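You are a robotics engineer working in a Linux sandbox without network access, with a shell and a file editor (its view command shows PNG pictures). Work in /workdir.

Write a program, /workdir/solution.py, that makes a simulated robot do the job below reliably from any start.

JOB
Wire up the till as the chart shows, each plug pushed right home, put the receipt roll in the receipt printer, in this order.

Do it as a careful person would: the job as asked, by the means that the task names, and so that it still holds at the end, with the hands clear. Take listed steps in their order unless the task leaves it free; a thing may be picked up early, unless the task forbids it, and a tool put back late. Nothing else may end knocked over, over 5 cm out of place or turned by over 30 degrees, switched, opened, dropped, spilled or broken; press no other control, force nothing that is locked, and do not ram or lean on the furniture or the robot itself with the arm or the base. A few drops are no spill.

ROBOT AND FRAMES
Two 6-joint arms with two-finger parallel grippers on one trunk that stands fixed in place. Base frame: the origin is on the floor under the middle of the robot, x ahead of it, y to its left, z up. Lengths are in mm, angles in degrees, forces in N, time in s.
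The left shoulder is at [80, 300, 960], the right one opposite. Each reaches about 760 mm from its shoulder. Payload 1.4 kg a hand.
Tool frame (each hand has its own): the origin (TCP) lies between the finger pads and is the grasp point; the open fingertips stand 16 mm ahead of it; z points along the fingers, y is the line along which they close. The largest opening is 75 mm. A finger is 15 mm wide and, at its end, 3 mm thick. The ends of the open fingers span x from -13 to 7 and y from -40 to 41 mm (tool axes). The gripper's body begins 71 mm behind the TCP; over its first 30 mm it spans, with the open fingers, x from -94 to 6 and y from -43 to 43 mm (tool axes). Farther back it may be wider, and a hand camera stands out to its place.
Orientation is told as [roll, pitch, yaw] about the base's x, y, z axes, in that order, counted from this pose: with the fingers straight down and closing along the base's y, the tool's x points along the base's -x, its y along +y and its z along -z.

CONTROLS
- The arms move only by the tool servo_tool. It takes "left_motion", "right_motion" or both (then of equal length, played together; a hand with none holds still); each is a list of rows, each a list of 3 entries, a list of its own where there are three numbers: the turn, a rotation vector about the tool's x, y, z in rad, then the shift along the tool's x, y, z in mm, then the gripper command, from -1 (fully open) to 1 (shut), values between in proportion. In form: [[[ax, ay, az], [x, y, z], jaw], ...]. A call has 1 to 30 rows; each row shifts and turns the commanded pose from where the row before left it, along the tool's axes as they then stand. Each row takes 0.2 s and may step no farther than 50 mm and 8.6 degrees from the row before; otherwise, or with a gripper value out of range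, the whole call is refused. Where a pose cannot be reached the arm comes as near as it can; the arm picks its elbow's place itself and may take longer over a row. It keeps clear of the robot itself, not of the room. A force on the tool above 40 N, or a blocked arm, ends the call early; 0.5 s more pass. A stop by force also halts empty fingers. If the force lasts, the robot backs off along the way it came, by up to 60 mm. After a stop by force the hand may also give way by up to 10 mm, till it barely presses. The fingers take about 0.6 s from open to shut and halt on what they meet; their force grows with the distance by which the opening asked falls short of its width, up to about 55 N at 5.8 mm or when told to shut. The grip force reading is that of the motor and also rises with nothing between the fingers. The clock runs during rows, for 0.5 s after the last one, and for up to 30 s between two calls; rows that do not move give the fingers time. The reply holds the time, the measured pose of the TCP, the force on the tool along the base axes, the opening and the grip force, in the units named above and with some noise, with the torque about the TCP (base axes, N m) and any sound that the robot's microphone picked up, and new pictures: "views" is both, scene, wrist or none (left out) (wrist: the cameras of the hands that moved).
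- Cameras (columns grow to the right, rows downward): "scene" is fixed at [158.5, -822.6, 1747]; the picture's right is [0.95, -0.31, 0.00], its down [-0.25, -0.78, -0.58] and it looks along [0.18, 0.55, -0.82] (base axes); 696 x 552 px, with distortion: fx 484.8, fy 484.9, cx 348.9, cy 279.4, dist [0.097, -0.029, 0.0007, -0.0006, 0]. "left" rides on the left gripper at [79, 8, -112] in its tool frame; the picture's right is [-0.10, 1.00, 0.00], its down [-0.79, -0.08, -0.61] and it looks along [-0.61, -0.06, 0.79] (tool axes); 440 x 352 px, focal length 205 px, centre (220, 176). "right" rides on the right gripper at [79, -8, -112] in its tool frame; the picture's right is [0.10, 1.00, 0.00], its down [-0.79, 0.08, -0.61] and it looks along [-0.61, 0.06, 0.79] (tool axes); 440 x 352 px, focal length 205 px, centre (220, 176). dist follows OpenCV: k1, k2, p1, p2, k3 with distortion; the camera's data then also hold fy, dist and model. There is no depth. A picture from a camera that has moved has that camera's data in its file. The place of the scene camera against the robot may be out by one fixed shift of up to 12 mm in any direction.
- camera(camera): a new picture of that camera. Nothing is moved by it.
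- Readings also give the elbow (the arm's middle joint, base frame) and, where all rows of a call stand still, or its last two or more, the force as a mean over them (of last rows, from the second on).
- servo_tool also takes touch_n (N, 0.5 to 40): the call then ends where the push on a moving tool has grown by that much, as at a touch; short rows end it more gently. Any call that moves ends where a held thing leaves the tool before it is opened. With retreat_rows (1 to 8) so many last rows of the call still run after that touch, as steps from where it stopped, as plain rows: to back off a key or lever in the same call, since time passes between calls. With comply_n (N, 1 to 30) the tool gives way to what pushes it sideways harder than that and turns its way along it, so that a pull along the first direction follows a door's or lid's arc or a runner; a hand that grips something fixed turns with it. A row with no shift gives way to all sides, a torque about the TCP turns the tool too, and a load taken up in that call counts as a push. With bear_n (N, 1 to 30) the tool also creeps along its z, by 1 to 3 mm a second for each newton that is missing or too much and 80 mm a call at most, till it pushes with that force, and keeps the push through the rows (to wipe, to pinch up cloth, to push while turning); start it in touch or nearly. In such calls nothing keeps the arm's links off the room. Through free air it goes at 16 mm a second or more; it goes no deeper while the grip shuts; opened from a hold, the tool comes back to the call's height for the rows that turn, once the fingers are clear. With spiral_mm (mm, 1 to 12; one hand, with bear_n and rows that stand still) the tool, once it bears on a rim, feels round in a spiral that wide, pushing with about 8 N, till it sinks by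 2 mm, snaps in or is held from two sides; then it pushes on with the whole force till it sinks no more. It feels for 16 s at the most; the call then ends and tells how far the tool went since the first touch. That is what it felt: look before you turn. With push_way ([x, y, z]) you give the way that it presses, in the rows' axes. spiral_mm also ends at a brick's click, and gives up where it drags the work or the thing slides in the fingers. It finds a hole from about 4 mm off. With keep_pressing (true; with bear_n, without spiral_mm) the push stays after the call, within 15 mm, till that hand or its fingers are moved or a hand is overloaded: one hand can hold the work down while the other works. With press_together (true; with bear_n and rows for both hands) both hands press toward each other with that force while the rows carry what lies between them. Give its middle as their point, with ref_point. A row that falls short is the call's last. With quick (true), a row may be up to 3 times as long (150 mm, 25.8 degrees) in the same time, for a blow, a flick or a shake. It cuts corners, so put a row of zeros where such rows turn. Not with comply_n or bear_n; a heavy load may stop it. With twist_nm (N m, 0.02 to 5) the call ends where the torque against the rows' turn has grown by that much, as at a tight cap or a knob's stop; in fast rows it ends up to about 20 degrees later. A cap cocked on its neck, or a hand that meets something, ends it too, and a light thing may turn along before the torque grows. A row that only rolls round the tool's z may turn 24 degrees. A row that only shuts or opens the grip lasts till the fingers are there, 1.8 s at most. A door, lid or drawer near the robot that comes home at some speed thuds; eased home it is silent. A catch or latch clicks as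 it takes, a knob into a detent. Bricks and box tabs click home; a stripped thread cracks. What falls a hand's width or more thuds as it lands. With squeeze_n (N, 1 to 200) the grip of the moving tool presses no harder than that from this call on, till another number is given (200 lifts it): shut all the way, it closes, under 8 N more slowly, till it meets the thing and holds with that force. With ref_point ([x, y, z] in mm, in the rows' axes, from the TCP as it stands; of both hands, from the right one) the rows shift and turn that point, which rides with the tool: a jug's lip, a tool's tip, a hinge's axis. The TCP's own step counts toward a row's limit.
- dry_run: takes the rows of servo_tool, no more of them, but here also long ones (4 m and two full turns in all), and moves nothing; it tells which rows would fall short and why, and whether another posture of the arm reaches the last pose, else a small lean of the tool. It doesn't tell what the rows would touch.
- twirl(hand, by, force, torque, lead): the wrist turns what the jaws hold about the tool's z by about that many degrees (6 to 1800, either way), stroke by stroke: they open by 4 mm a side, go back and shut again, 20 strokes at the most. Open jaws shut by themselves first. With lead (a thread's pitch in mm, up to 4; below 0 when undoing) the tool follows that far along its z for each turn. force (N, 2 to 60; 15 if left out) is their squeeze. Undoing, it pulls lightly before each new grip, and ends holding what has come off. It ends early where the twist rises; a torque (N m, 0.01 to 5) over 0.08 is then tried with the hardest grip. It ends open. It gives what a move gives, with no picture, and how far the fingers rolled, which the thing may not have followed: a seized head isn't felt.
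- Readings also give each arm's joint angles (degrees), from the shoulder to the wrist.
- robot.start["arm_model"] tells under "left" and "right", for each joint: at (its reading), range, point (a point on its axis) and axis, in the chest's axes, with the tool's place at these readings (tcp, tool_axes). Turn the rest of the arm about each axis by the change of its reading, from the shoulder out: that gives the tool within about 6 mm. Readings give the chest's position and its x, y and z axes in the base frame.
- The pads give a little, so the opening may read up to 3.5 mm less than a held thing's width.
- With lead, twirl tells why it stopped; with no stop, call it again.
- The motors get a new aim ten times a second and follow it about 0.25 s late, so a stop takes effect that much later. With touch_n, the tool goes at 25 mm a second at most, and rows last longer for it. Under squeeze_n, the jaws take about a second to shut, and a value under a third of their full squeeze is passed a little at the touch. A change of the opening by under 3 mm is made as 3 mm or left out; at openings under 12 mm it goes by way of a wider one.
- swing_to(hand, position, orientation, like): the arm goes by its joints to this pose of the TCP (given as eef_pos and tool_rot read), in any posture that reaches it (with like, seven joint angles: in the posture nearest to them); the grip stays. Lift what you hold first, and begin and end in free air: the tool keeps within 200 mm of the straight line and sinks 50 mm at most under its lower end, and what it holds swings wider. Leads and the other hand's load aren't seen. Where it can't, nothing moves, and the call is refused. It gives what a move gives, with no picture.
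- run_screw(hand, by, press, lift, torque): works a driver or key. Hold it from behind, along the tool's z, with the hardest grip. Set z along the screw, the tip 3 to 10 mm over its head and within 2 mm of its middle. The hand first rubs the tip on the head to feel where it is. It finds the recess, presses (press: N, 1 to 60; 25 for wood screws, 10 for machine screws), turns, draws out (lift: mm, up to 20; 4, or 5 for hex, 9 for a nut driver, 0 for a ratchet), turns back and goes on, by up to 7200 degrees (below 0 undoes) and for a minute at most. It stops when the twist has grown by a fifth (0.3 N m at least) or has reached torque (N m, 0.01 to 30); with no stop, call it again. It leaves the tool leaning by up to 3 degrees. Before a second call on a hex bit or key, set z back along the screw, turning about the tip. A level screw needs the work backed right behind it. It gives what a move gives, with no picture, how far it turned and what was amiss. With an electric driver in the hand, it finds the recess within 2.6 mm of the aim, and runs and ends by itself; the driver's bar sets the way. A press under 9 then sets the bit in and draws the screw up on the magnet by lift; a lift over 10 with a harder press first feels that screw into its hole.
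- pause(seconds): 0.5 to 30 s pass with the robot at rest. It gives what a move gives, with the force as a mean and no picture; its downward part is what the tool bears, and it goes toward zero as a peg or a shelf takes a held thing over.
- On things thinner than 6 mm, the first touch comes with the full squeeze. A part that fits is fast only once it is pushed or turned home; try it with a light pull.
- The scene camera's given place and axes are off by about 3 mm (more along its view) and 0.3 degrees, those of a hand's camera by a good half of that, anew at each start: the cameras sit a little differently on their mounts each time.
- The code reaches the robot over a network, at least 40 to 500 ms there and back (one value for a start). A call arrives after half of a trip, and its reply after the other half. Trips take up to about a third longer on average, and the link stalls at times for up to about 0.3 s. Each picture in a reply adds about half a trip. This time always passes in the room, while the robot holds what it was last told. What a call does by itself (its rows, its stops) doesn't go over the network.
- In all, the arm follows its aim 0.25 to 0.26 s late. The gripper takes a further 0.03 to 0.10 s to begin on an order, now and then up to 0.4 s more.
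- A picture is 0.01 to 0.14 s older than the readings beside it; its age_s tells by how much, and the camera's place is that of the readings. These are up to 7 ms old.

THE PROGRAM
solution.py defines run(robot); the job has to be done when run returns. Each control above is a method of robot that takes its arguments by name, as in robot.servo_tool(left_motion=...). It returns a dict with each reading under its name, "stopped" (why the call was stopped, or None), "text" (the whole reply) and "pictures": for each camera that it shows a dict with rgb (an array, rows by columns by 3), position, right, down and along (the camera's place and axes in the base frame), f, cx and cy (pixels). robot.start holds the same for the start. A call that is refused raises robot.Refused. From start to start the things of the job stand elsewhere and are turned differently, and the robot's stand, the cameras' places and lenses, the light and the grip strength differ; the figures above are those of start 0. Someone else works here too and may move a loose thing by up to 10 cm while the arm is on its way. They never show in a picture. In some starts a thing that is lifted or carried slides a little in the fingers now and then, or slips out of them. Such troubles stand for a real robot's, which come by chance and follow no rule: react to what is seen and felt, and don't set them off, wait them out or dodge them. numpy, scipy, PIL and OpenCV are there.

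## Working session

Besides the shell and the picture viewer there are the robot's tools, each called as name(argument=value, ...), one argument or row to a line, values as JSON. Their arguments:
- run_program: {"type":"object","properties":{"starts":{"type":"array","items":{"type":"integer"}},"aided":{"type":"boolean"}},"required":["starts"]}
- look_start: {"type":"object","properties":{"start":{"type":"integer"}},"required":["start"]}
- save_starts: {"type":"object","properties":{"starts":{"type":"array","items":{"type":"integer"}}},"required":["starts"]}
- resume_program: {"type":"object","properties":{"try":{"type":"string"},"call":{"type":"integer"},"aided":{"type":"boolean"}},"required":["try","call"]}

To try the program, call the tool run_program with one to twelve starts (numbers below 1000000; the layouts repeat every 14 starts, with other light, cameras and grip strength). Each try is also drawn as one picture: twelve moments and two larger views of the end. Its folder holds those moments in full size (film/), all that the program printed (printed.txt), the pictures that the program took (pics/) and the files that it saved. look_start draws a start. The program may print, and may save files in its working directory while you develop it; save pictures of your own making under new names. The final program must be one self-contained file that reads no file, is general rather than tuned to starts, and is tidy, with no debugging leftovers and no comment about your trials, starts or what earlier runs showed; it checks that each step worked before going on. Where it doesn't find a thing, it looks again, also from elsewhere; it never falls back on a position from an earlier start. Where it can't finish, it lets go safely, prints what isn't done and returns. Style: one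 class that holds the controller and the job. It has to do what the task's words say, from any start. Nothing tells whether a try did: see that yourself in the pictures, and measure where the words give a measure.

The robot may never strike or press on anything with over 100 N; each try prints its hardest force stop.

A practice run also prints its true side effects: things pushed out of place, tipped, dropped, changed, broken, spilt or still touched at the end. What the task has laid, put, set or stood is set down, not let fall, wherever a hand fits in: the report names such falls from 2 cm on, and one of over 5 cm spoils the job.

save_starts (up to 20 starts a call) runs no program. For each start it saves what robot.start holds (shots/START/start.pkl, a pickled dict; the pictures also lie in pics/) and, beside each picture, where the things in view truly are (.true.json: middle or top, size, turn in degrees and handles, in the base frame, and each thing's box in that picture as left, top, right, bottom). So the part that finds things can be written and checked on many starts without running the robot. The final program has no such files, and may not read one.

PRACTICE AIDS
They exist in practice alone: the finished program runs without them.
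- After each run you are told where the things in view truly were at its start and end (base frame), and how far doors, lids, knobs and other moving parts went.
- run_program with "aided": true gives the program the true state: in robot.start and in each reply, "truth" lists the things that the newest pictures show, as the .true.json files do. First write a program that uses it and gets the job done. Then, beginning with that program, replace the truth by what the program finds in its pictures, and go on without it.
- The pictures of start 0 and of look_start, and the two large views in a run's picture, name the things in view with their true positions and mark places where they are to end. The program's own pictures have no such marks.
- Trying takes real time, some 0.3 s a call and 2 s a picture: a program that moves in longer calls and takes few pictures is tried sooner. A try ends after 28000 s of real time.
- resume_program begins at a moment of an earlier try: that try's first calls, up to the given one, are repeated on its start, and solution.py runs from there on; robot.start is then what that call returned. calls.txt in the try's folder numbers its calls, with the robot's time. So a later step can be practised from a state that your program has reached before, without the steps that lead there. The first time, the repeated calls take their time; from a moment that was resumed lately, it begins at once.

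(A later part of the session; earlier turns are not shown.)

run_program(
  starts=[355,356,357,358,499,360,361,362,363,364,365,366],
)

```text
start 355: the program ran to its end; ended at 917 s after 331 calls; force stops 0; side effects: none; picture: runs/073_start355/film.png
truly, at the start (base frame, mm): white lead middle [315.0, 7.0, 743.0]; white plug middle [318.0, -167.0, 746.0], turned -179.0 degrees; white plug middle [311.0, 181.0, 746.0], turned 1.0 degrees; yellow lead middle [408.0, 86.0, 743.0]; yellow plug middle [438.0, -87.0, 747.0], turned -170.0 degrees; yellow plug middle [379.0, 259.0, 747.0], turned 10.0 degrees; red lead middle [429.0, -407.0, 744.0]; red plug middle [400.0, -234.0, 747.0], turned 9.0 degrees; red plug middle [454.0, -580.0, 747.0], turned -174.0 degrees; green lead middle [309.0, -409.0, 743.0]; green plug middle [296.0, -236.0, 745.0], turned 4.0 degrees; green plug middle [322.0, -582.0, 745.0], turned -176.0 degrees; blue lead middle [433.0, -424.0, 743.0]; blue plug middle [464.0, -253.0, 745.0], turned -10.0 degrees; blue plug middle [401.0, -594.0, 745.0], turned 169.0 degrees; receipt roll middle [450.0, 225.0, 769.0], turned 0.0 degrees
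truly, at the end (base frame, mm): white lead middle [411.0, 18.0, 796.0]; white plug middle [479.0, -99.0, 843.0], turned -92.0 degrees; white plug middle [478.0, 134.0, 770.0], turned -87.0 degrees; yellow lead middle [397.0, -54.0, 795.0]; yellow plug middle [481.0, 30.0, 780.0], turned -90.0 degrees; yellow plug middle [481.0, -150.0, 843.0], turned -90.0 degrees; red lead middle [388.0, -220.0, 792.0]; red plug middle [481.0, -200.0, 843.0], turned -90.0 degrees; red plug middle [481.0, -260.0, 780.0], turned -90.0 degrees; green lead middle [399.0, -314.0, 786.0]; green plug middle [478.0, -250.0, 843.0], turned -90.0 degrees; green plug middle [479.0, -405.0, 780.0], turned -90.0 degrees; blue lead middle [414.0, -398.0, 788.0]; blue plug middle [479.0, -300.0, 843.0], turned -90.0 degrees; blue plug middle [479.0, -515.0, 780.0], turned -90.0 degrees; receipt roll middle [549.0, 32.0, 804.0], turned 0.0 degrees
The till is wired up and the roll is in the printer.

start 356: the program ran to its end; ended at 999 s after 363 calls; force stops 0; side effects: none; picture: runs/073_start356/film.png
truly, at the start (base frame, mm): white lead middle [414.0, 64.0, 743.0]; white plug middle [434.0, -109.0, 746.0], turned -173.0 degrees; white plug middle [394.0, 236.0, 746.0], turned 7.0 degrees; yellow lead middle [457.0, -13.0, 743.0]; yellow plug middle [456.0, -188.0, 747.0], turned 180.0 degrees; yellow plug middle [459.0, 163.0, 747.0], turned -1.0 degrees; red lead middle [425.0, -375.0, 743.0]; red plug middle [406.0, -202.0, 747.0], turned 5.0 degrees; red plug middle [444.0, -548.0, 747.0], turned -175.0 degrees; green lead middle [350.0, -300.0, 743.0]; green plug middle [353.0, -127.0, 745.0], turned -1.0 degrees; green plug middle [347.0, -474.0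, 745.0], turned 179.0 degrees; blue lead middle [416.0, -447.0, 744.0]; blue plug middle [447.0, -276.0, 746.0], turned -12.0 degrees; receipt roll middle [450.0, 275.0, 769.0], turned 0.0 degrees; receipt printer top [550.0, 80.0, 780.0], turned -90.0 degrees
truly, at the end (base frame, mm): white lead middle [412.0, 68.0, 798.0]; white plug middle [479.0, -50.0, 843.0], turned -90.0 degrees; white plug middle [479.0, 185.0, 770.0], turned -90.0 degrees; yellow lead middle [397.0, -5.0, 793.0]; yellow plug middle [480.0, -100.0, 842.0], turned -90.0 degrees; yellow plug middle [480.0, 80.0, 780.0], turned -89.0 degrees; red lead middle [388.0, -179.0, 792.0]; red plug middle [480.0, -210.0, 780.0], turned -89.0 degrees; red plug middle [481.0, -150.0, 843.0], turned -90.0 degrees; green lead middle [399.0, -263.0, 786.0]; green plug middle [479.0, -200.0, 843.0], turned -90.0 degrees; green plug middle [478.0, -355.0, 780.0], turned -90.0 degrees; blue lead middle [414.0, -348.0, 789.0]; blue plug middle [479.0, -250.0, 843.0], turned -90.0 degrees; blue plug middle [479.0, -465.0, 780.0], turned -90.0 degrees; receipt roll middle [551.0, 78.0, 804.0], turned 0.0 degrees
The till is wired up and the roll is in the printer.

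start 357: the program ran to its end; ended at 1012 s after 349 calls; force stops 0; side effects: none; picture: runs/073_start357/film.png
truly, at the start (base frame, mm): white lead middle [333.0, 107.0, 743.0]; white plug middle [322.0, -65.0, 746.0], turned -180.0 degrees; white plug middle [382.0, 268.0, 746.0], turned -26.0 degrees; yellow lead middle [372.0, 9.0, 743.0]; yellow plug middle [368.0, -165.0, 747.0], turned -180.0 degrees; yellow plug middle [397.0, 180.0, 747.0], turned -15.0 degrees; red lead middle [444.0, -424.0, 743.0]; red plug middle [428.0, -249.0, 747.0], turned 6.0 degrees; red plug middle [462.0, -598.0, 747.0], turned -174.0 degrees; green lead middle [303.0, -464.0, 743.0]; green plug middle [288.0, -291.0, 745.0], turned 5.0 degrees; green plug middle [318.0, -637.0, 745.0], turned -175.0 degrees; blue lead middle [330.0, -391.0, 743.0]; blue plug middle [301.0, -220.0, 745.0], turned 10.0 degrees; blue plug middle [358.0, -562.0, 745.0], turned -170.0 degrees; receipt roll middle [450.0, 225.0, 769.0], turned 0.0 degrees
truly, at the end (base frame, mm): white plug middle [479.0, -100.0, 842.0], turned -90.0 degrees; white plug middle [479.0, 135.0, 770.0], turned -90.0 degrees; yellow lead middle [399.0, -56.0, 791.0]; yellow plug middle [481.0, 30.0, 780.0], turned -90.0 degrees; red lead middle [388.0, -220.0, 792.0]; red plug middle [481.0, -200.0, 843.0], turned -90.0 degrees; red plug middle [480.0, -260.0, 780.0], turned -90.0 degrees; green lead middle [398.0, -315.0, 786.0]; green plug middle [478.0, -250.0, 843.0], turned -90.0 degrees; blue lead middle [413.0, -398.0, 788.0]; blue plug middle [478.0, -300.0, 843.0], turned -90.0 degrees; blue plug middle [479.0, -515.0, 780.0], turned -90.0 degrees; receipt roll middle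 [542.0, 31.0, 804.0], turned 0.0 degrees; receipt printer top [550.0, 30.0, 780.0], turned -90.0 degrees
The till is wired up and the roll is in the printer.

start 358: the program ran to its end; ended at 941 s after 342 calls; force stops 0; side effects: none; picture: runs/073_start358/film.png
truly, at the start (base frame, mm): white lead middle [306.0, 188.0, 743.0]; white plug middle [312.0, 15.0, 746.0], turned -178.0 degrees; white plug middle [301.0, 362.0, 746.0], turned 2.0 degrees; yellow lead middle [376.0, 136.0, 743.0]; yellow plug middle [365.0, -39.0, 747.0], turned 176.0 degrees; yellow plug middle [388.0, 311.0, 747.0], turned -4.0 degrees; red lead middle [458.0, -291.0, 743.0]; red plug middle [450.0, -116.0, 747.0], turned 3.0 degrees; red plug middle [467.0, -466.0, 747.0], turned -177.0 degrees; green lead middle [309.0, -271.0, 743.0]; green plug middle [299.0, -97.0, 745.0], turned 3.0 degrees; green plug middle [319.0, -444.0, 745.0], turned -177.0 degrees; blue lead middle [372.0, -287.0, 743.0]; blue plug middle [360.0, -114.0, 745.0], turned 4.0 degrees; blue plug middle [383.0, -460.0, 745.0], turned -176.0 degrees; receipt roll middle [450.0, 325.0, 769.0], turned 0.0 degrees
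truly, at the end (base frame, mm): white lead middle [413.0, 118.0, 796.0]; white plug middle [479.0, 0.0, 843.0], turned -90.0 degrees; white plug middle [479.0, 235.0, 770.0], turned -90.0 degrees; yellow lead middle [397.0, 45.0, 794.0]; yellow plug middle [481.0, -50.0, 843.0], turned -90.0 degrees; yellow plug middle [481.0, 130.0, 780.0], turned -90.0 degrees; red lead middle [388.0, -116.0, 794.0]; red plug middle [481.0, -100.0, 843.0], turned -90.0 degrees; red plug middle [481.0, -160.0, 780.0], turned -90.0 degrees; green lead middle [398.0, -216.0, 787.0]; green plug middle [478.0, -150.0, 843.0], turned -90.0 degrees; green plug middle [478.0, -305.0, 780.0], turned -90.0 degrees; blue lead middle [413.0, -299.0, 788.0]; blue plug middle [478.0, -200.0, 843.0], turned -90.0 degrees; blue plug middle [479.0, -415.0, 780.0], turned -90.0 degrees; receipt roll middle [551.0, 130.0, 804.0], turned 0.0 degrees
The till is wired up and the roll is in the printer.

start 499: the program ran to its end; ended at 1314 s after 486 calls; force stops 0; side effects: none; picture: runs/073_start499/film.png
truly, at the start (base frame, mm): white lead middle [303.0, 418.0, 744.0]; white plug middle [393.0, 269.0, 746.0], turned -146.0 degrees; white plug middle [222.0, 572.0, 746.0], turned 30.0 degrees; yellow lead middle [284.0, 453.0, 743.0]; yellow plug middle [433.0, 362.0, 747.0], turned -122.0 degrees; yellow plug middle [136.0, 546.0, 747.0], turned 55.0 degrees; red lead middle [571.0, 170.0, 743.0]; red plug middle [447.0, 295.0, 747.0], turned 45.0 degrees; red plug middle [694.0, 46.0, 747.0], turned -135.0 degrees; green lead middle [472.0, 138.0, 743.0]; green plug middle [339.0, 250.0, 745.0], turned 50.0 degrees; green plug middle [605.0, 27.0, 745.0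], turned -130.0 degrees; blue lead middle [573.0, 72.0, 743.0]; blue plug middle [471.0, 214.0, 745.0], turned 34.0 degrees; blue plug middle [664.0, -74.0, 745.0], turned -146.0 degrees; receipt roll middle [159.0, 619.0, 769.0], turned 45.0 degrees
truly, at the end (base frame, mm): white lead middle [282.0, 445.0, 791.0]; white plug middle [243.0, 575.0, 770.0], turned -44.0 degrees; white plug middle [409.0, 409.0, 843.0], turned -45.0 degrees; yellow lead middle [317.0, 384.0, 801.0]; yellow plug middle [446.0, 375.0, 843.0], turned -45.0 degrees; yellow plug middle [318.0, 502.0, 781.0], turned -45.0 degrees; red lead middle [437.0, 256.0, 783.0]; red plug middle [481.0, 340.0, 843.0], turned -45.0 degrees; red plug middle [523.0, 297.0, 779.0], turned -45.0 degrees; green lead middle [502.0, 193.0, 806.0]; green plug middle [624.0, 194.0, 780.0], turned -46.0 degrees; green plug middle [515.0, 303.0, 843.0], turned -45.0 degrees; blue lead middle [569.0, 149.0, 794.0]; blue plug middle [550.0, 268.0, 843.0], turned -45.0 degrees; blue plug middle [702.0, 116.0, 780.0], turned -46.0 degrees; receipt roll middle [367.0, 551.0, 804.0], turned 45.0 degrees
Setback: the plug in the cash drawer socket cannot be gripped.
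The till is wired up and the roll is in the printer.

start 360: the program ran to its end; ended at 1180 s after 384 calls; force stops 0; side effects: none; picture: runs/073_start360/film.png
truly, at the start (base frame, mm): white lead middle [354.0, 120.0, 743.0]; white plug middle [343.0, -53.0, 746.0], turned 177.0 degrees; white plug middle [364.0, 293.0, 746.0], turned -3.0 degrees; yellow lead middle [448.0, 162.0, 743.0]; yellow plug middle [486.0, -9.0, 747.0], turned -168.0 degrees; yellow plug middle [411.0, 333.0, 747.0], turned 12.0 degrees; red lead middle [515.0, -411.0, 743.0]; red plug middle [487.0, -238.0, 747.0], turned 9.0 degrees; red plug middle [544.0, -584.0, 747.0], turned -171.0 degrees; green lead middle [355.0, -384.0, 743.0]; green plug middle [369.0, -211.0, 745.0], turned -5.0 degrees; green plug middle [340.0, -557.0, 745.0], turned 175.0 degrees; blue lead middle [448.0, -309.0, 743.0]; blue plug middle [486.0, -140.0, 745.0], turned -12.0 degrees; blue plug middle [411.0, -478.0, 745.0], turned 168.0 degrees; receipt roll middle [500.0, 275.0, 769.0], turned 0.0 degrees
truly, at the end (base frame, mm): white lead middle [462.0, 68.0, 797.0]; white plug middle [529.0, -50.0, 843.0], turned -90.0 degrees; white plug middle [529.0, 185.0, 770.0], turned -90.0 degrees; yellow lead middle [448.0, -5.0, 792.0]; yellow plug middle [531.0, -100.0, 843.0], turned -90.0 degrees; yellow plug middle [531.0, 80.0, 780.0], turned -90.0 degrees; red lead middle [439.0, -170.0, 793.0]; red plug middle [531.0, -210.0, 780.0], turned -90.0 degrees; red plug middle [531.0, -150.0, 843.0], turned -90.0 degrees; green lead middle [447.0, -267.0, 787.0]; green plug middle [529.0, -200.0, 843.0], turned -90.0 degrees; green plug middle [528.0, -355.0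, 780.0], turned -90.0 degrees; blue lead middle [463.0, -348.0, 788.0]; blue plug middle [528.0, -250.0, 843.0], turned -90.0 degrees; blue plug middle [529.0, -465.0, 780.0], turned -90.0 degrees; receipt roll middle [599.0, 80.0, 804.0], turned 0.0 degrees
The till is wired up and the roll is in the printer.

start 361: the program ran to its end; ended at 960 s after 359 calls; force stops 0; side effects: none; picture: runs/073_start361/film.png
truly, at the start (base frame, mm): white lead middle [312.0, 176.0, 743.0]; white plug middle [298.0, 2.0, 746.0], turned 175.0 degrees; white plug middle [326.0, 349.0, 746.0], turned -5.0 degrees; yellow lead middle [388.0, 175.0, 743.0]; yellow plug middle [407.0, 0.0, 747.0], turned -174.0 degrees; yellow plug middle [369.0, 349.0, 747.0], turned 6.0 degrees; red lead middle [438.0, -216.0, 743.0]; red plug middle [454.0, -41.0, 747.0], turned -5.0 degrees; red plug middle [422.0, -391.0, 747.0], turned 175.0 degrees; green lead middle [300.0, -246.0, 743.0]; green plug middle [307.0, -73.0, 745.0], turned -2.0 degrees; blue lead middle [485.0, -363.0, 743.0]; blue plug middle [451.0, -194.0, 745.0], turned 11.0 degrees; blue plug middle [516.0, -535.0, 745.0], turned -169.0 degrees; receipt roll middle [450.0, 375.0, 769.0], turned 0.0 degrees; receipt printer top [550.0, 180.0, 780.0], turned -90.0 degrees
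truly, at the end (base frame, mm): white lead middle [413.0, 168.0, 796.0]; white plug middle [479.0, 50.0, 843.0], turned -90.0 degrees; white plug middle [479.0, 285.0, 770.0], turned -90.0 degrees; yellow lead middle [397.0, 96.0, 796.0]; yellow plug middle [480.0, 0.0, 843.0], turned -90.0 degrees; yellow plug middle [481.0, 180.0, 780.0], turned -90.0 degrees; red lead middle [388.0, -72.0, 791.0]; red plug middle [481.0, -50.0, 843.0], turned -90.0 degrees; red plug middle [481.0, -110.0, 780.0], turned -90.0 degrees; green lead middle [397.0, -167.0, 787.0]; green plug middle [479.0, -100.0, 843.0], turned -90.0 degrees; green plug middle [479.0, -255.0, 780.0], turned -90.0 degrees; blue lead middle [407.0, -255.0, 801.0]; blue plug middle [478.0, -150.0, 843.0], turned -90.0 degrees; blue plug middle [479.0, -365.0, 780.0], turned -90.0 degrees; receipt roll middle [552.0, 180.0, 804.0], turned 1.0 degrees
The till is wired up and the roll is in the printer.

start 362: the program ran to its end; ended at 954 s after 346 calls; force stops 0; side effects: none; picture: runs/073_start362/film.png
truly, at the start (base frame, mm): white lead middle [329.0, 200.0, 743.0]; white plug middle [318.0, 373.0, 746.0], turned 4.0 degrees; yellow lead middle [440.0, 90.0, 743.0]; yellow plug middle [465.0, -84.0, 747.0], turned -172.0 degrees; yellow plug middle [416.0, 264.0, 747.0], turned 8.0 degrees; red lead middle [378.0, -210.0, 744.0]; red plug middle [402.0, -35.0, 747.0], turned -6.0 degrees; red plug middle [356.0, -385.0, 747.0], turned 176.0 degrees; green lead middle [432.0, -371.0, 744.0]; green plug middle [467.0, -200.0, 745.0], turned -2.0 degrees; green plug middle [375.0, -535.0, 745.0], turned 164.0 degrees; blue lead middle [406.0, -269.0, 743.0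]; blue plug middle [365.0, -108.0, 745.0], turned 2.0 degrees; blue plug middle [448.0, -428.0, 745.0], turned -178.0 degrees; receipt roll middle [450.0, 375.0, 769.0], turned 0.0 degrees; wiring chart middle [810.0, 320.0, 873.0], turned -88.0 degrees
truly, at the end (base frame, mm): white lead middle [413.0, 168.0, 797.0]; white plug middle [479.0, 50.0, 843.0], turned -90.0 degrees; white plug middle [479.0, 285.0, 770.0], turned -90.0 degrees; yellow lead middle [397.0, 94.0, 793.0]; yellow plug middle [481.0, 0.0, 843.0], turned -90.0 degrees; yellow plug middle [481.0, 180.0, 780.0], turned -90.0 degrees; red lead middle [388.0, -69.0, 792.0]; red plug middle [481.0, -50.0, 843.0], turned -90.0 degrees; red plug middle [481.0, -110.0, 780.0], turned -90.0 degrees; green lead middle [397.0, -169.0, 788.0]; green plug middle [478.0, -100.0, 843.0], turned -90.0 degrees; green plug middle [479.0, -255.0, 780.0], turned -90.0 degrees; blue lead middle [413.0, -249.0, 789.0]; blue plug middle [479.0, -150.0, 843.0], turned -90.0 degrees; blue plug middle [479.0, -365.0, 780.0], turned -90.0 degrees; receipt roll middle [551.0, 180.0, 804.0], turned 0.0 degrees
The till is wired up and the roll is in the printer.

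start 363: the program ran to its end; ended at 994 s after 374 calls; force stops 0; side effects: none; picture: runs/073_start363/film.png
truly, at the start (base frame, mm): white lead middle [317.0, 158.0, 743.0]; white plug middle [302.0, -15.0, 746.0], turned 175.0 degrees; white plug middle [332.0, 331.0, 746.0], turned -5.0 degrees; yellow lead middle [469.0, -22.0, 743.0]; yellow plug middle [468.0, -197.0, 747.0], turned 180.0 degrees; yellow plug middle [470.0, 154.0, 747.0], turned 0.0 degrees; red lead middle [463.0, -409.0, 743.0]; red plug middle [432.0, -237.0, 747.0], turned 10.0 degrees; red plug middle [494.0, -582.0, 747.0], turned -170.0 degrees; green lead middle [329.0, -297.0, 743.0]; green plug middle [313.0, -124.0, 745.0], turned 5.0 degrees; green plug middle [344.0, -469.0, 745.0], turned -175.0 degrees; blue lead middle [368.0, -380.0, 743.0]; blue plug middle [368.0, -207.0, 745.0], turned 0.0 degrees; blue plug middle [368.0, -553.0, 745.0], turned 180.0 degrees; receipt roll middle [450.0, 275.0, 769.0], turned 0.0 degrees
truly, at the end (base frame, mm): white lead middle [413.0, 68.0, 796.0]; white plug middle [479.0, -50.0, 843.0], turned -90.0 degrees; white plug middle [479.0, 185.0, 770.0], turned -90.0 degrees; yellow lead middle [398.0, -8.0, 790.0]; yellow plug middle [481.0, -100.0, 843.0], turned -90.0 degrees; yellow plug middle [481.0, 80.0, 780.0], turned -90.0 degrees; red lead middle [388.0, -174.0, 792.0]; red plug middle [481.0, -210.0, 780.0], turned -90.0 degrees; red plug middle [481.0, -150.0, 843.0], turned -90.0 degrees; green lead middle [398.0, -267.0, 787.0]; green plug middle [478.0, -200.0, 843.0], turned -90.0 degrees; green plug middle [478.0, -355.0, 780.0], turned -90.0 degrees; blue lead middle [413.0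, -348.0, 788.0]; blue plug middle [479.0, -250.0, 843.0], turned -90.0 degrees; blue plug middle [479.0, -465.0, 780.0], turned -90.0 degrees; receipt roll middle [552.0, 80.0, 804.0], turned 0.0 degrees
Setback: the roll slipped out of the fingers.
The till is wired up and the roll is in the printer.

start 364: the program ran to its end; ended at 1055 s after 370 calls; force stops 0; side effects: none; picture: runs/073_start364/film.png
truly, at the start (base frame, mm): white lead middle [470.0, 142.0, 744.0]; white plug middle [459.0, -31.0, 746.0], turned 177.0 degrees; white plug middle [472.0, 316.0, 747.0], turned 1.0 degrees; yellow lead middle [490.0, 69.0, 745.0]; yellow plug middle [512.0, -102.0, 747.0], turned -178.0 degrees; yellow plug middle [442.0, 237.0, 748.0], turned 21.0 degrees; red lead middle [463.0, -346.0, 743.0]; red plug middle [449.0, -171.0, 747.0], turned 4.0 degrees; red plug middle [476.0, -521.0, 747.0], turned -176.0 degrees; green lead middle [369.0, -476.0, 743.0]; green plug middle [369.0, -302.0, 745.0], turned 0.0 degrees; green plug middle [369.0, -649.0, 745.0], turned 180.0 degrees; blue lead middle [521.0, -382.0, 743.0]; blue plug middle [521.0, -208.0, 745.0], turned 0.0 degrees; blue plug middle [521.0, -555.0, 745.0], turned 180.0 degrees; receipt roll middle [500.0, 225.0, 769.0], turned 0.0 degrees
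truly, at the end (base frame, mm): white lead middle [462.0, 18.0, 799.0]; white plug middle [529.0, -100.0, 843.0], turned -90.0 degrees; white plug middle [529.0, 135.0, 770.0], turned -90.0 degrees; yellow lead middle [447.0, -54.0, 796.0]; yellow plug middle [531.0, 30.0, 780.0], turned -90.0 degrees; yellow plug middle [531.0, -150.0, 843.0], turned -90.0 degrees; red lead middle [437.0, -221.0, 791.0]; red plug middle [531.0, -200.0, 843.0], turned -90.0 degrees; red plug middle [530.0, -260.0, 780.0], turned -90.0 degrees; green lead middle [449.0, -314.0, 785.0]; green plug middle [528.0, -250.0, 843.0], turned -90.0 degrees; blue lead middle [464.0, -397.0, 788.0]; blue plug middle [528.0, -300.0, 843.0], turned -90.0 degrees; blue plug middle [529.0, -515.0, 780.0], turned -90.0 degrees; receipt roll middle [604.0, 31.0, 804.0], turned -3.0 degrees; receipt printer top [600.0, 30.0, 780.0], turned -90.0 degrees
The till is wired up and the roll is in the printer.

start 365: the program ran to its end; ended at 1079 s after 400 calls; force stops 0; side effects: none; picture: runs/073_start365/film.png
truly, at the start (base frame, mm): white lead middle [345.0, 136.0, 743.0]; white plug middle [312.0, -35.0, 746.0], turned 169.0 degrees; white plug middle [377.0, 306.0, 746.0], turned -11.0 degrees; yellow lead middle [419.0, 135.0, 744.0]; yellow plug middle [408.0, -43.0, 747.0], turned 173.0 degrees; yellow plug middle [450.0, 305.0, 747.0], turned -7.0 degrees; red lead middle [416.0, -395.0, 743.0]; red plug middle [417.0, -226.0, 747.0], turned -11.0 degrees; red plug middle [426.0, -567.0, 747.0], turned 177.0 degrees; green lead middle [305.0, -370.0, 743.0]; green plug middle [303.0, -197.0, 745.0], turned 1.0 degrees; green plug middle [307.0,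 -544.0, 745.0], turned -179.0 degrees; blue lead middle [450.0, -496.0, 745.0]; blue plug middle [438.0, -330.0, 746.0], turned -8.0 degrees; blue plug middle [454.0, -661.0, 745.0], turned 167.0 degrees; receipt roll middle [450.0, 225.0, 769.0], turned 0.0 degrees
truly, at the end (base frame, mm): white lead middle [413.0, 18.0, 797.0]; white plug middle [479.0, -100.0, 843.0], turned -90.0 degrees; white plug middle [479.0, 135.0, 770.0], turned -90.0 degrees; yellow lead middle [396.0, -54.0, 796.0]; yellow plug middle [480.0, 30.0, 780.0], turned -90.0 degrees; yellow plug middle [480.0, -150.0, 843.0], turned -90.0 degrees; red lead middle [387.0, -222.0, 791.0]; red plug middle [481.0, -200.0, 843.0], turned -90.0 degrees; red plug middle [480.0, -260.0, 780.0], turned -90.0 degrees; green lead middle [399.0, -315.0, 785.0]; green plug middle [478.0, -250.0, 843.0], turned -90.0 degrees; green plug middle [478.0, -405.0, 780.0], turned -90.0 degrees; blue lead middle [414.0, -398.0, 788.0]; blue plug middle [478.0, -300.0, 843.0], turned -90.0 degrees; blue plug middle [479.0, -515.0, 780.0], turned -90.0 degrees; receipt roll middle [552.0, 29.0, 804.0], turned -1.0 degrees
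Setback: a yellow plug lies on another face than it seemed to.
Setback: a yellow plug lies on another face than it seemed to.
Setback: a yellow plug lies on another face than it seemed to.
The till is wired up and the roll is in the printer.

start 366: the program ran to its end; ended at 939 s after 345 calls; force stops 0; side effects: none; picture: runs/073_start366/film.png
truly, at the start (base frame, mm): white lead middle [327.0, 206.0, 743.0]; white plug middle [347.0, 33.0, 746.0], turned -173.0 degrees; white plug middle [307.0, 378.0, 746.0], turned 7.0 degrees; yellow lead middle [419.0, 111.0, 743.0]; yellow plug middle [445.0, -62.0, 747.0], turned -171.0 degrees; yellow plug middle [393.0, 285.0, 747.0], turned 8.0 degrees; red lead middle [469.0, -342.0, 743.0]; red plug middle [459.0, -167.0, 747.0], turned 3.0 degrees; red plug middle [479.0, -517.0, 747.0], turned -177.0 degrees; green lead middle [313.0, -277.0, 743.0]; green plug middle [310.0, -103.0, 745.0], turned 1.0 degrees; green plug middle [316.0, -450.0, 745.0], turned -179.0 degrees; blue lead middle [415.0, -340.0, 743.0]; blue plug middle [393.0, -168.0, 745.0], turned 7.0 degrees; blue plug middle [437.0, -512.0, 745.0], turned -173.0 degrees; receipt roll middle [450.0, 325.0, 769.0], turned 0.0 degrees
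truly, at the end (base frame, mm): white lead middle [412.0, 118.0, 797.0]; white plug middle [479.0, 0.0, 843.0], turned -90.0 degrees; white plug middle [479.0, 235.0, 769.0], turned -89.0 degrees; yellow lead middle [397.0, 45.0, 795.0]; yellow plug middle [480.0, -50.0, 843.0], turned -90.0 degrees; yellow plug middle [481.0, 130.0, 780.0], turned -90.0 degrees; red lead middle [388.0, -122.0, 793.0]; red plug middle [481.0, -160.0, 780.0], turned -90.0 degrees; red plug middle [481.0, -100.0, 843.0], turned -90.0 degrees; green lead middle [396.0, -219.0, 788.0]; green plug middle [478.0, -150.0, 843.0], turned -90.0 degrees; green plug middle [478.0, -305.0, 780.0], turned -90.0 degrees; blue lead middle [413.0, -299.0, 788.0]; blue plug middle [479.0, -200.0, 843.0], turned -90.0 degrees; blue plug middle [479.0, -415.0, 780.0], turned -90.0 degrees; receipt roll middle [551.0, 129.0, 804.0], turned 0.0 degrees
The till is wired up and the roll is in the printer.
```

View /workdir/runs/073_start357/film.png

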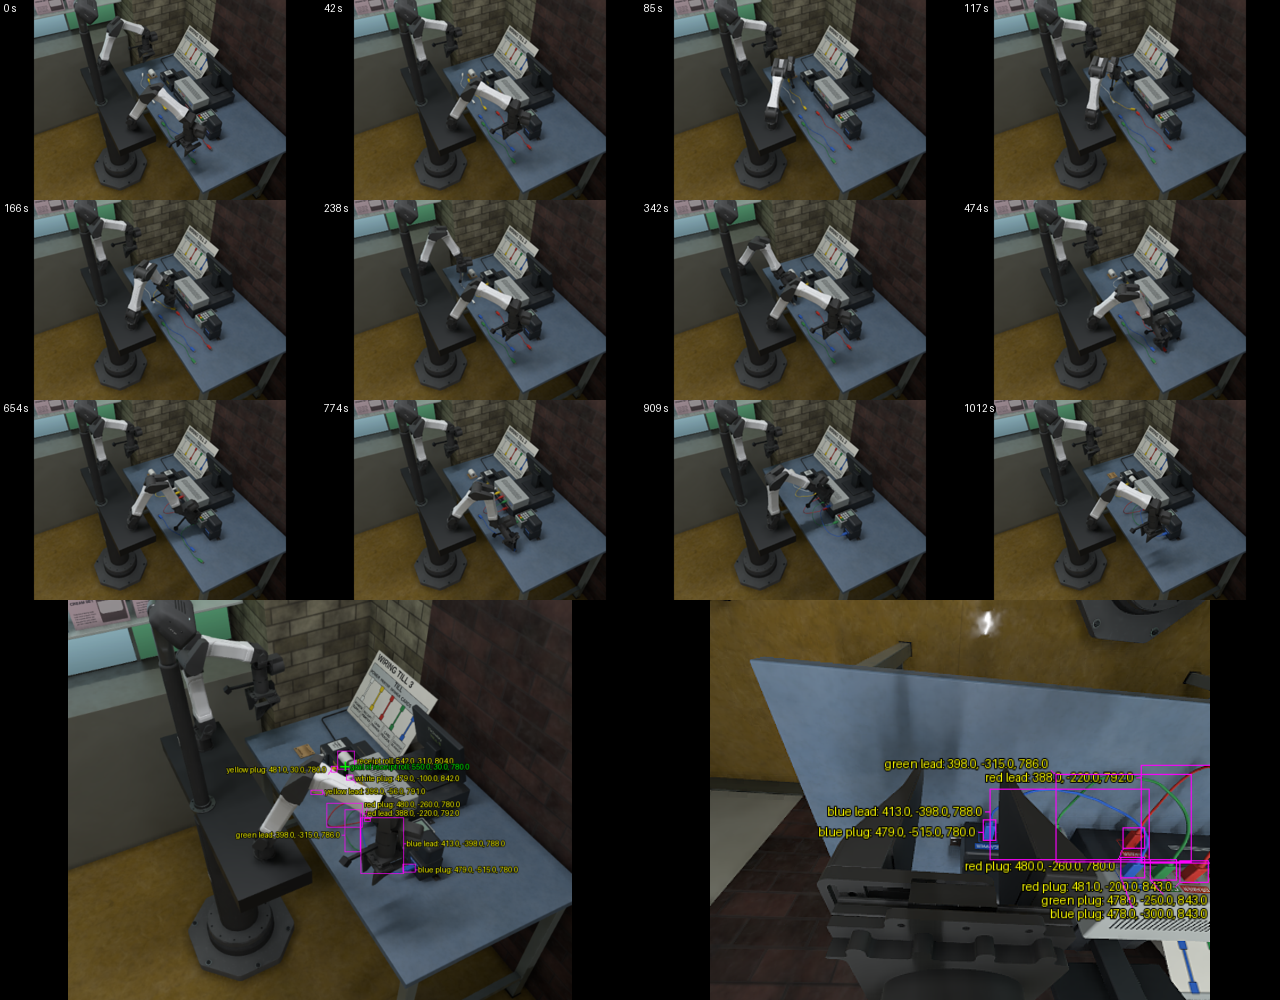

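View /workdir/runs/073_start364/film.png

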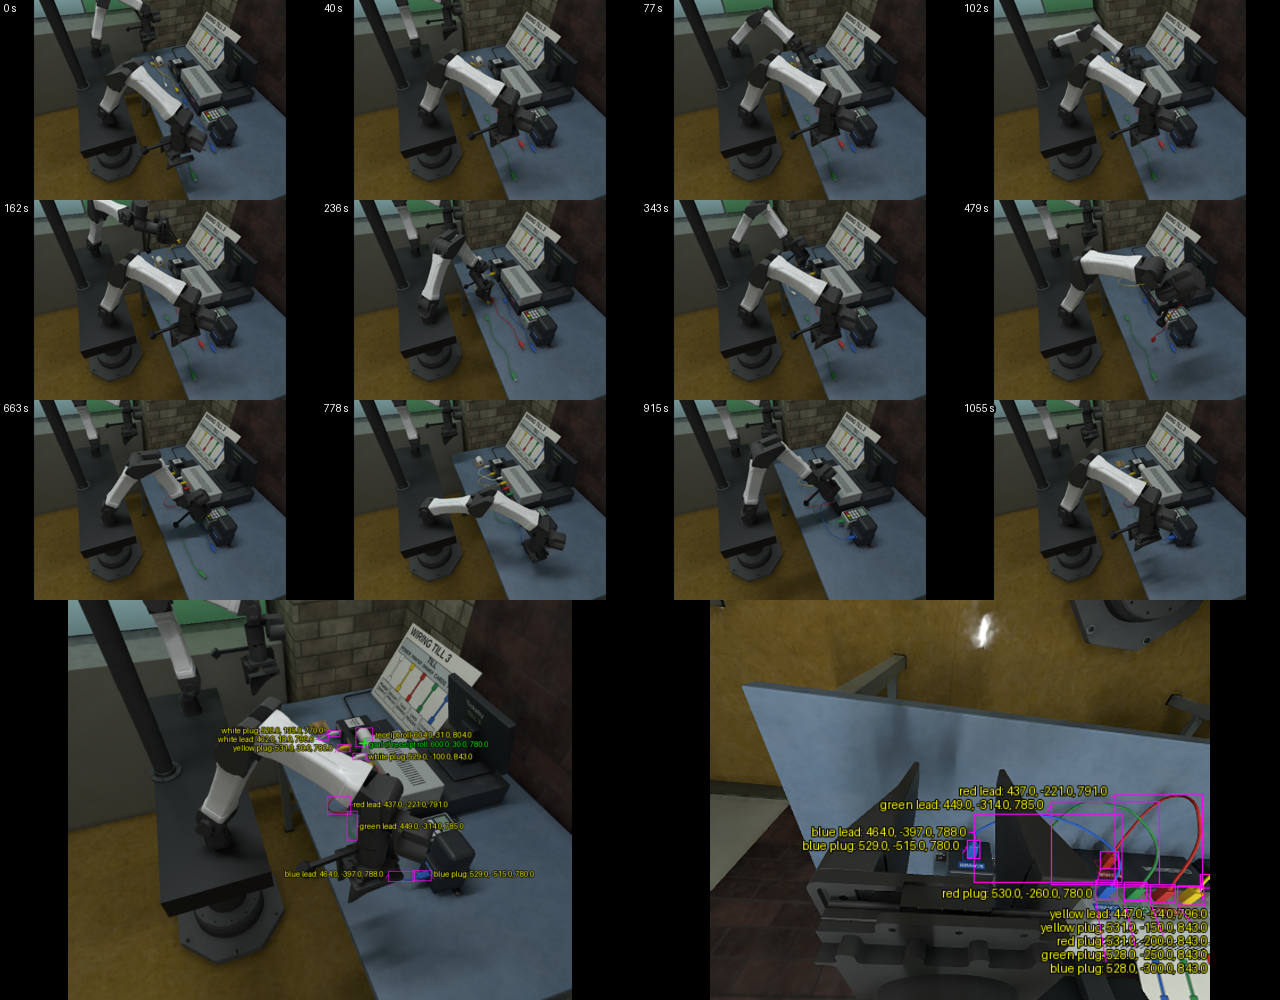

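View /workdir/runs/073_start499/film.png

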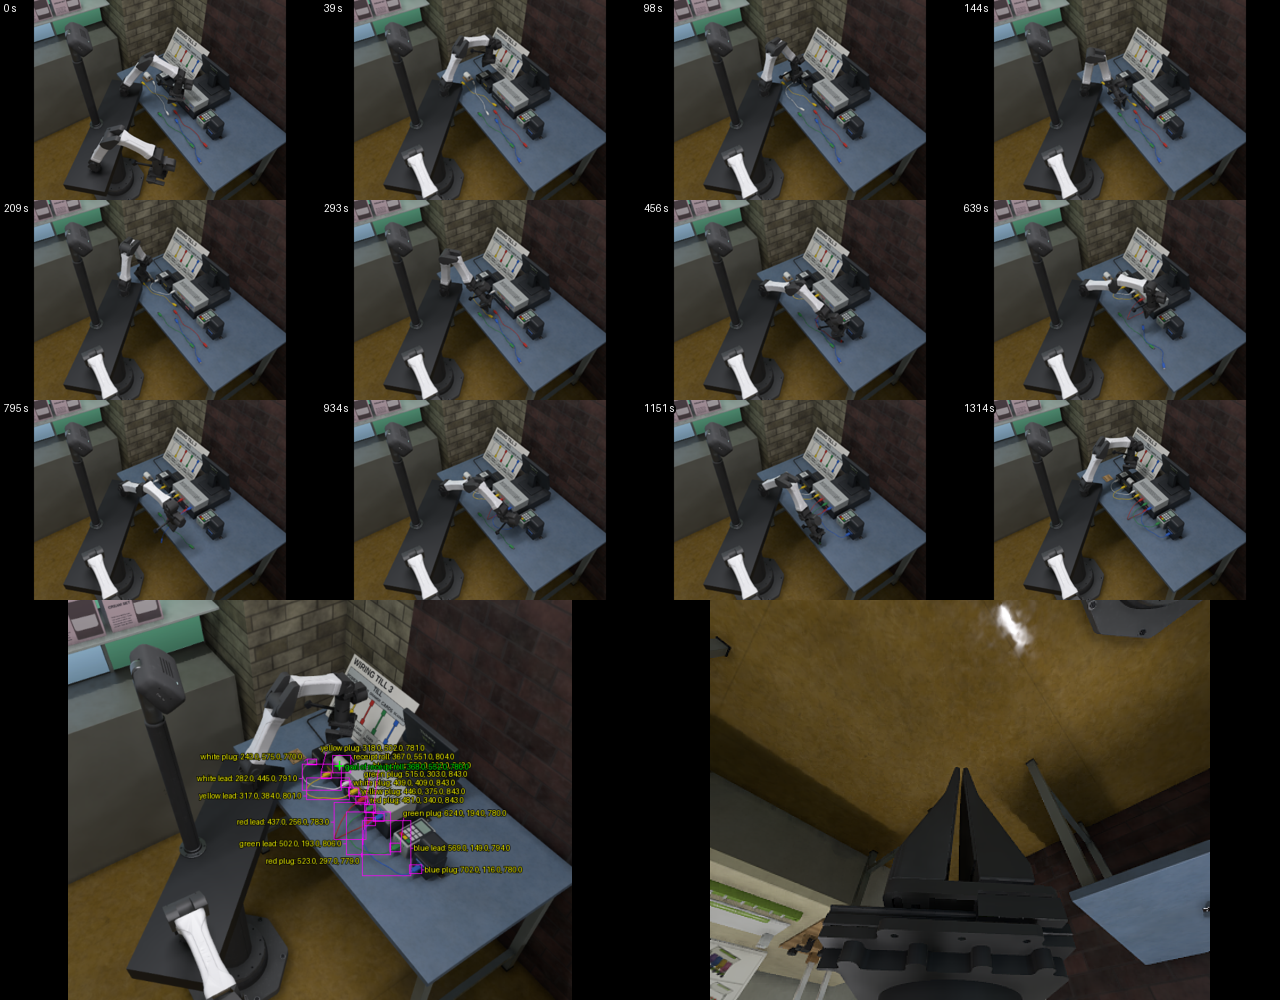

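```bash
cd /workdir && cp solution.py final_v13.py && rm -rf src_v13 && cp -r src src_v13 && python dev/unused.py | head; ls runs/073_start357 runs/073_start357/film | head -40
```

```text
['__init__']
attrs never read set()
ns never read set()
runs/073_start357:
calls.txt
film
film.png
pics
printed.txt
solution.py

runs/073_start357/film:
00_0s.png
01_42s.png
02_85s.png
03_117s.png
04_166s.png
05_238s.png
06_342s.png
07_474s.png
08_654s.png
09_774s.png
10_909s.png
11_1012s.png
```

```bash
cd /workdir && ls runs/073_start357/pics/*.png | tail -14; ls runs/073_start364/pics/*.png | tail -14; cat dev/mont.py | head -30
```

```text
runs/073_start357/pics/364_left.png
runs/073_start357/pics/367_right.png
runs/073_start357/pics/369_right.png
runs/073_start357/pics/371_right.png
runs/073_start357/pics/373_right.png
runs/073_start357/pics/375_right.png
runs/073_start357/pics/377_right.png
runs/073_start357/pics/379_right.png
runs/073_start357/pics/382_right.png
runs/073_start357/pics/385_left.png
runs/073_start357/pics/388_left.png
runs/073_start357/pics/393_left.png
runs/073_start357/pics/395_left.png
runs/073_start357/pics/401_left.png
runs/073_start364/pics/386_right.png
runs/073_start364/pics/388_right.png
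runs/073_start364/pics/390_right.png
runs/073_start364/pics/392_right.png
runs/073_start364/pics/394_right.png
runs/073_start364/pics/396_right.png
runs/073_start364/pics/398_right.png
runs/073_start364/pics/400_right.png
runs/073_start364/pics/402_right.png
runs/073_start364/pics/405_left.png
runs/073_start364/pics/408_left.png
runs/073_start364/pics/414_left.png
runs/073_start364/pics/417_left.png
runs/073_start364/pics/423_left.png
import sys,glob,cv2,numpy as np,os
run=sys.argv[1]; ns=[int(a) for a in sys.argv[2].split(',')]
fs={int(os.path.basename(f).split('_')[0]):f for f in glob.glob(f'/workdir/runs/{run}/pics/*t.png')}
ims=[]
for n in ns:
    k=min(fs,key=lambda a:abs(a-n)); im=cv2.imread(fs[k]); im=np.clip(im*1.2,0,255).astype(np.uint8)
    cv2.putText(im,os.path.basename(fs[k])[:-4],(4,16),0,0.55,(0,255,255),1); ims.append(im)
while len(ims)%3: ims.append(ims[0]*0)
cv2.imwrite('/workdir/pics/show.png',np.vstack([np.hstack(ims[i:i+3]) for i in range(0,len(ims),3)]))
```

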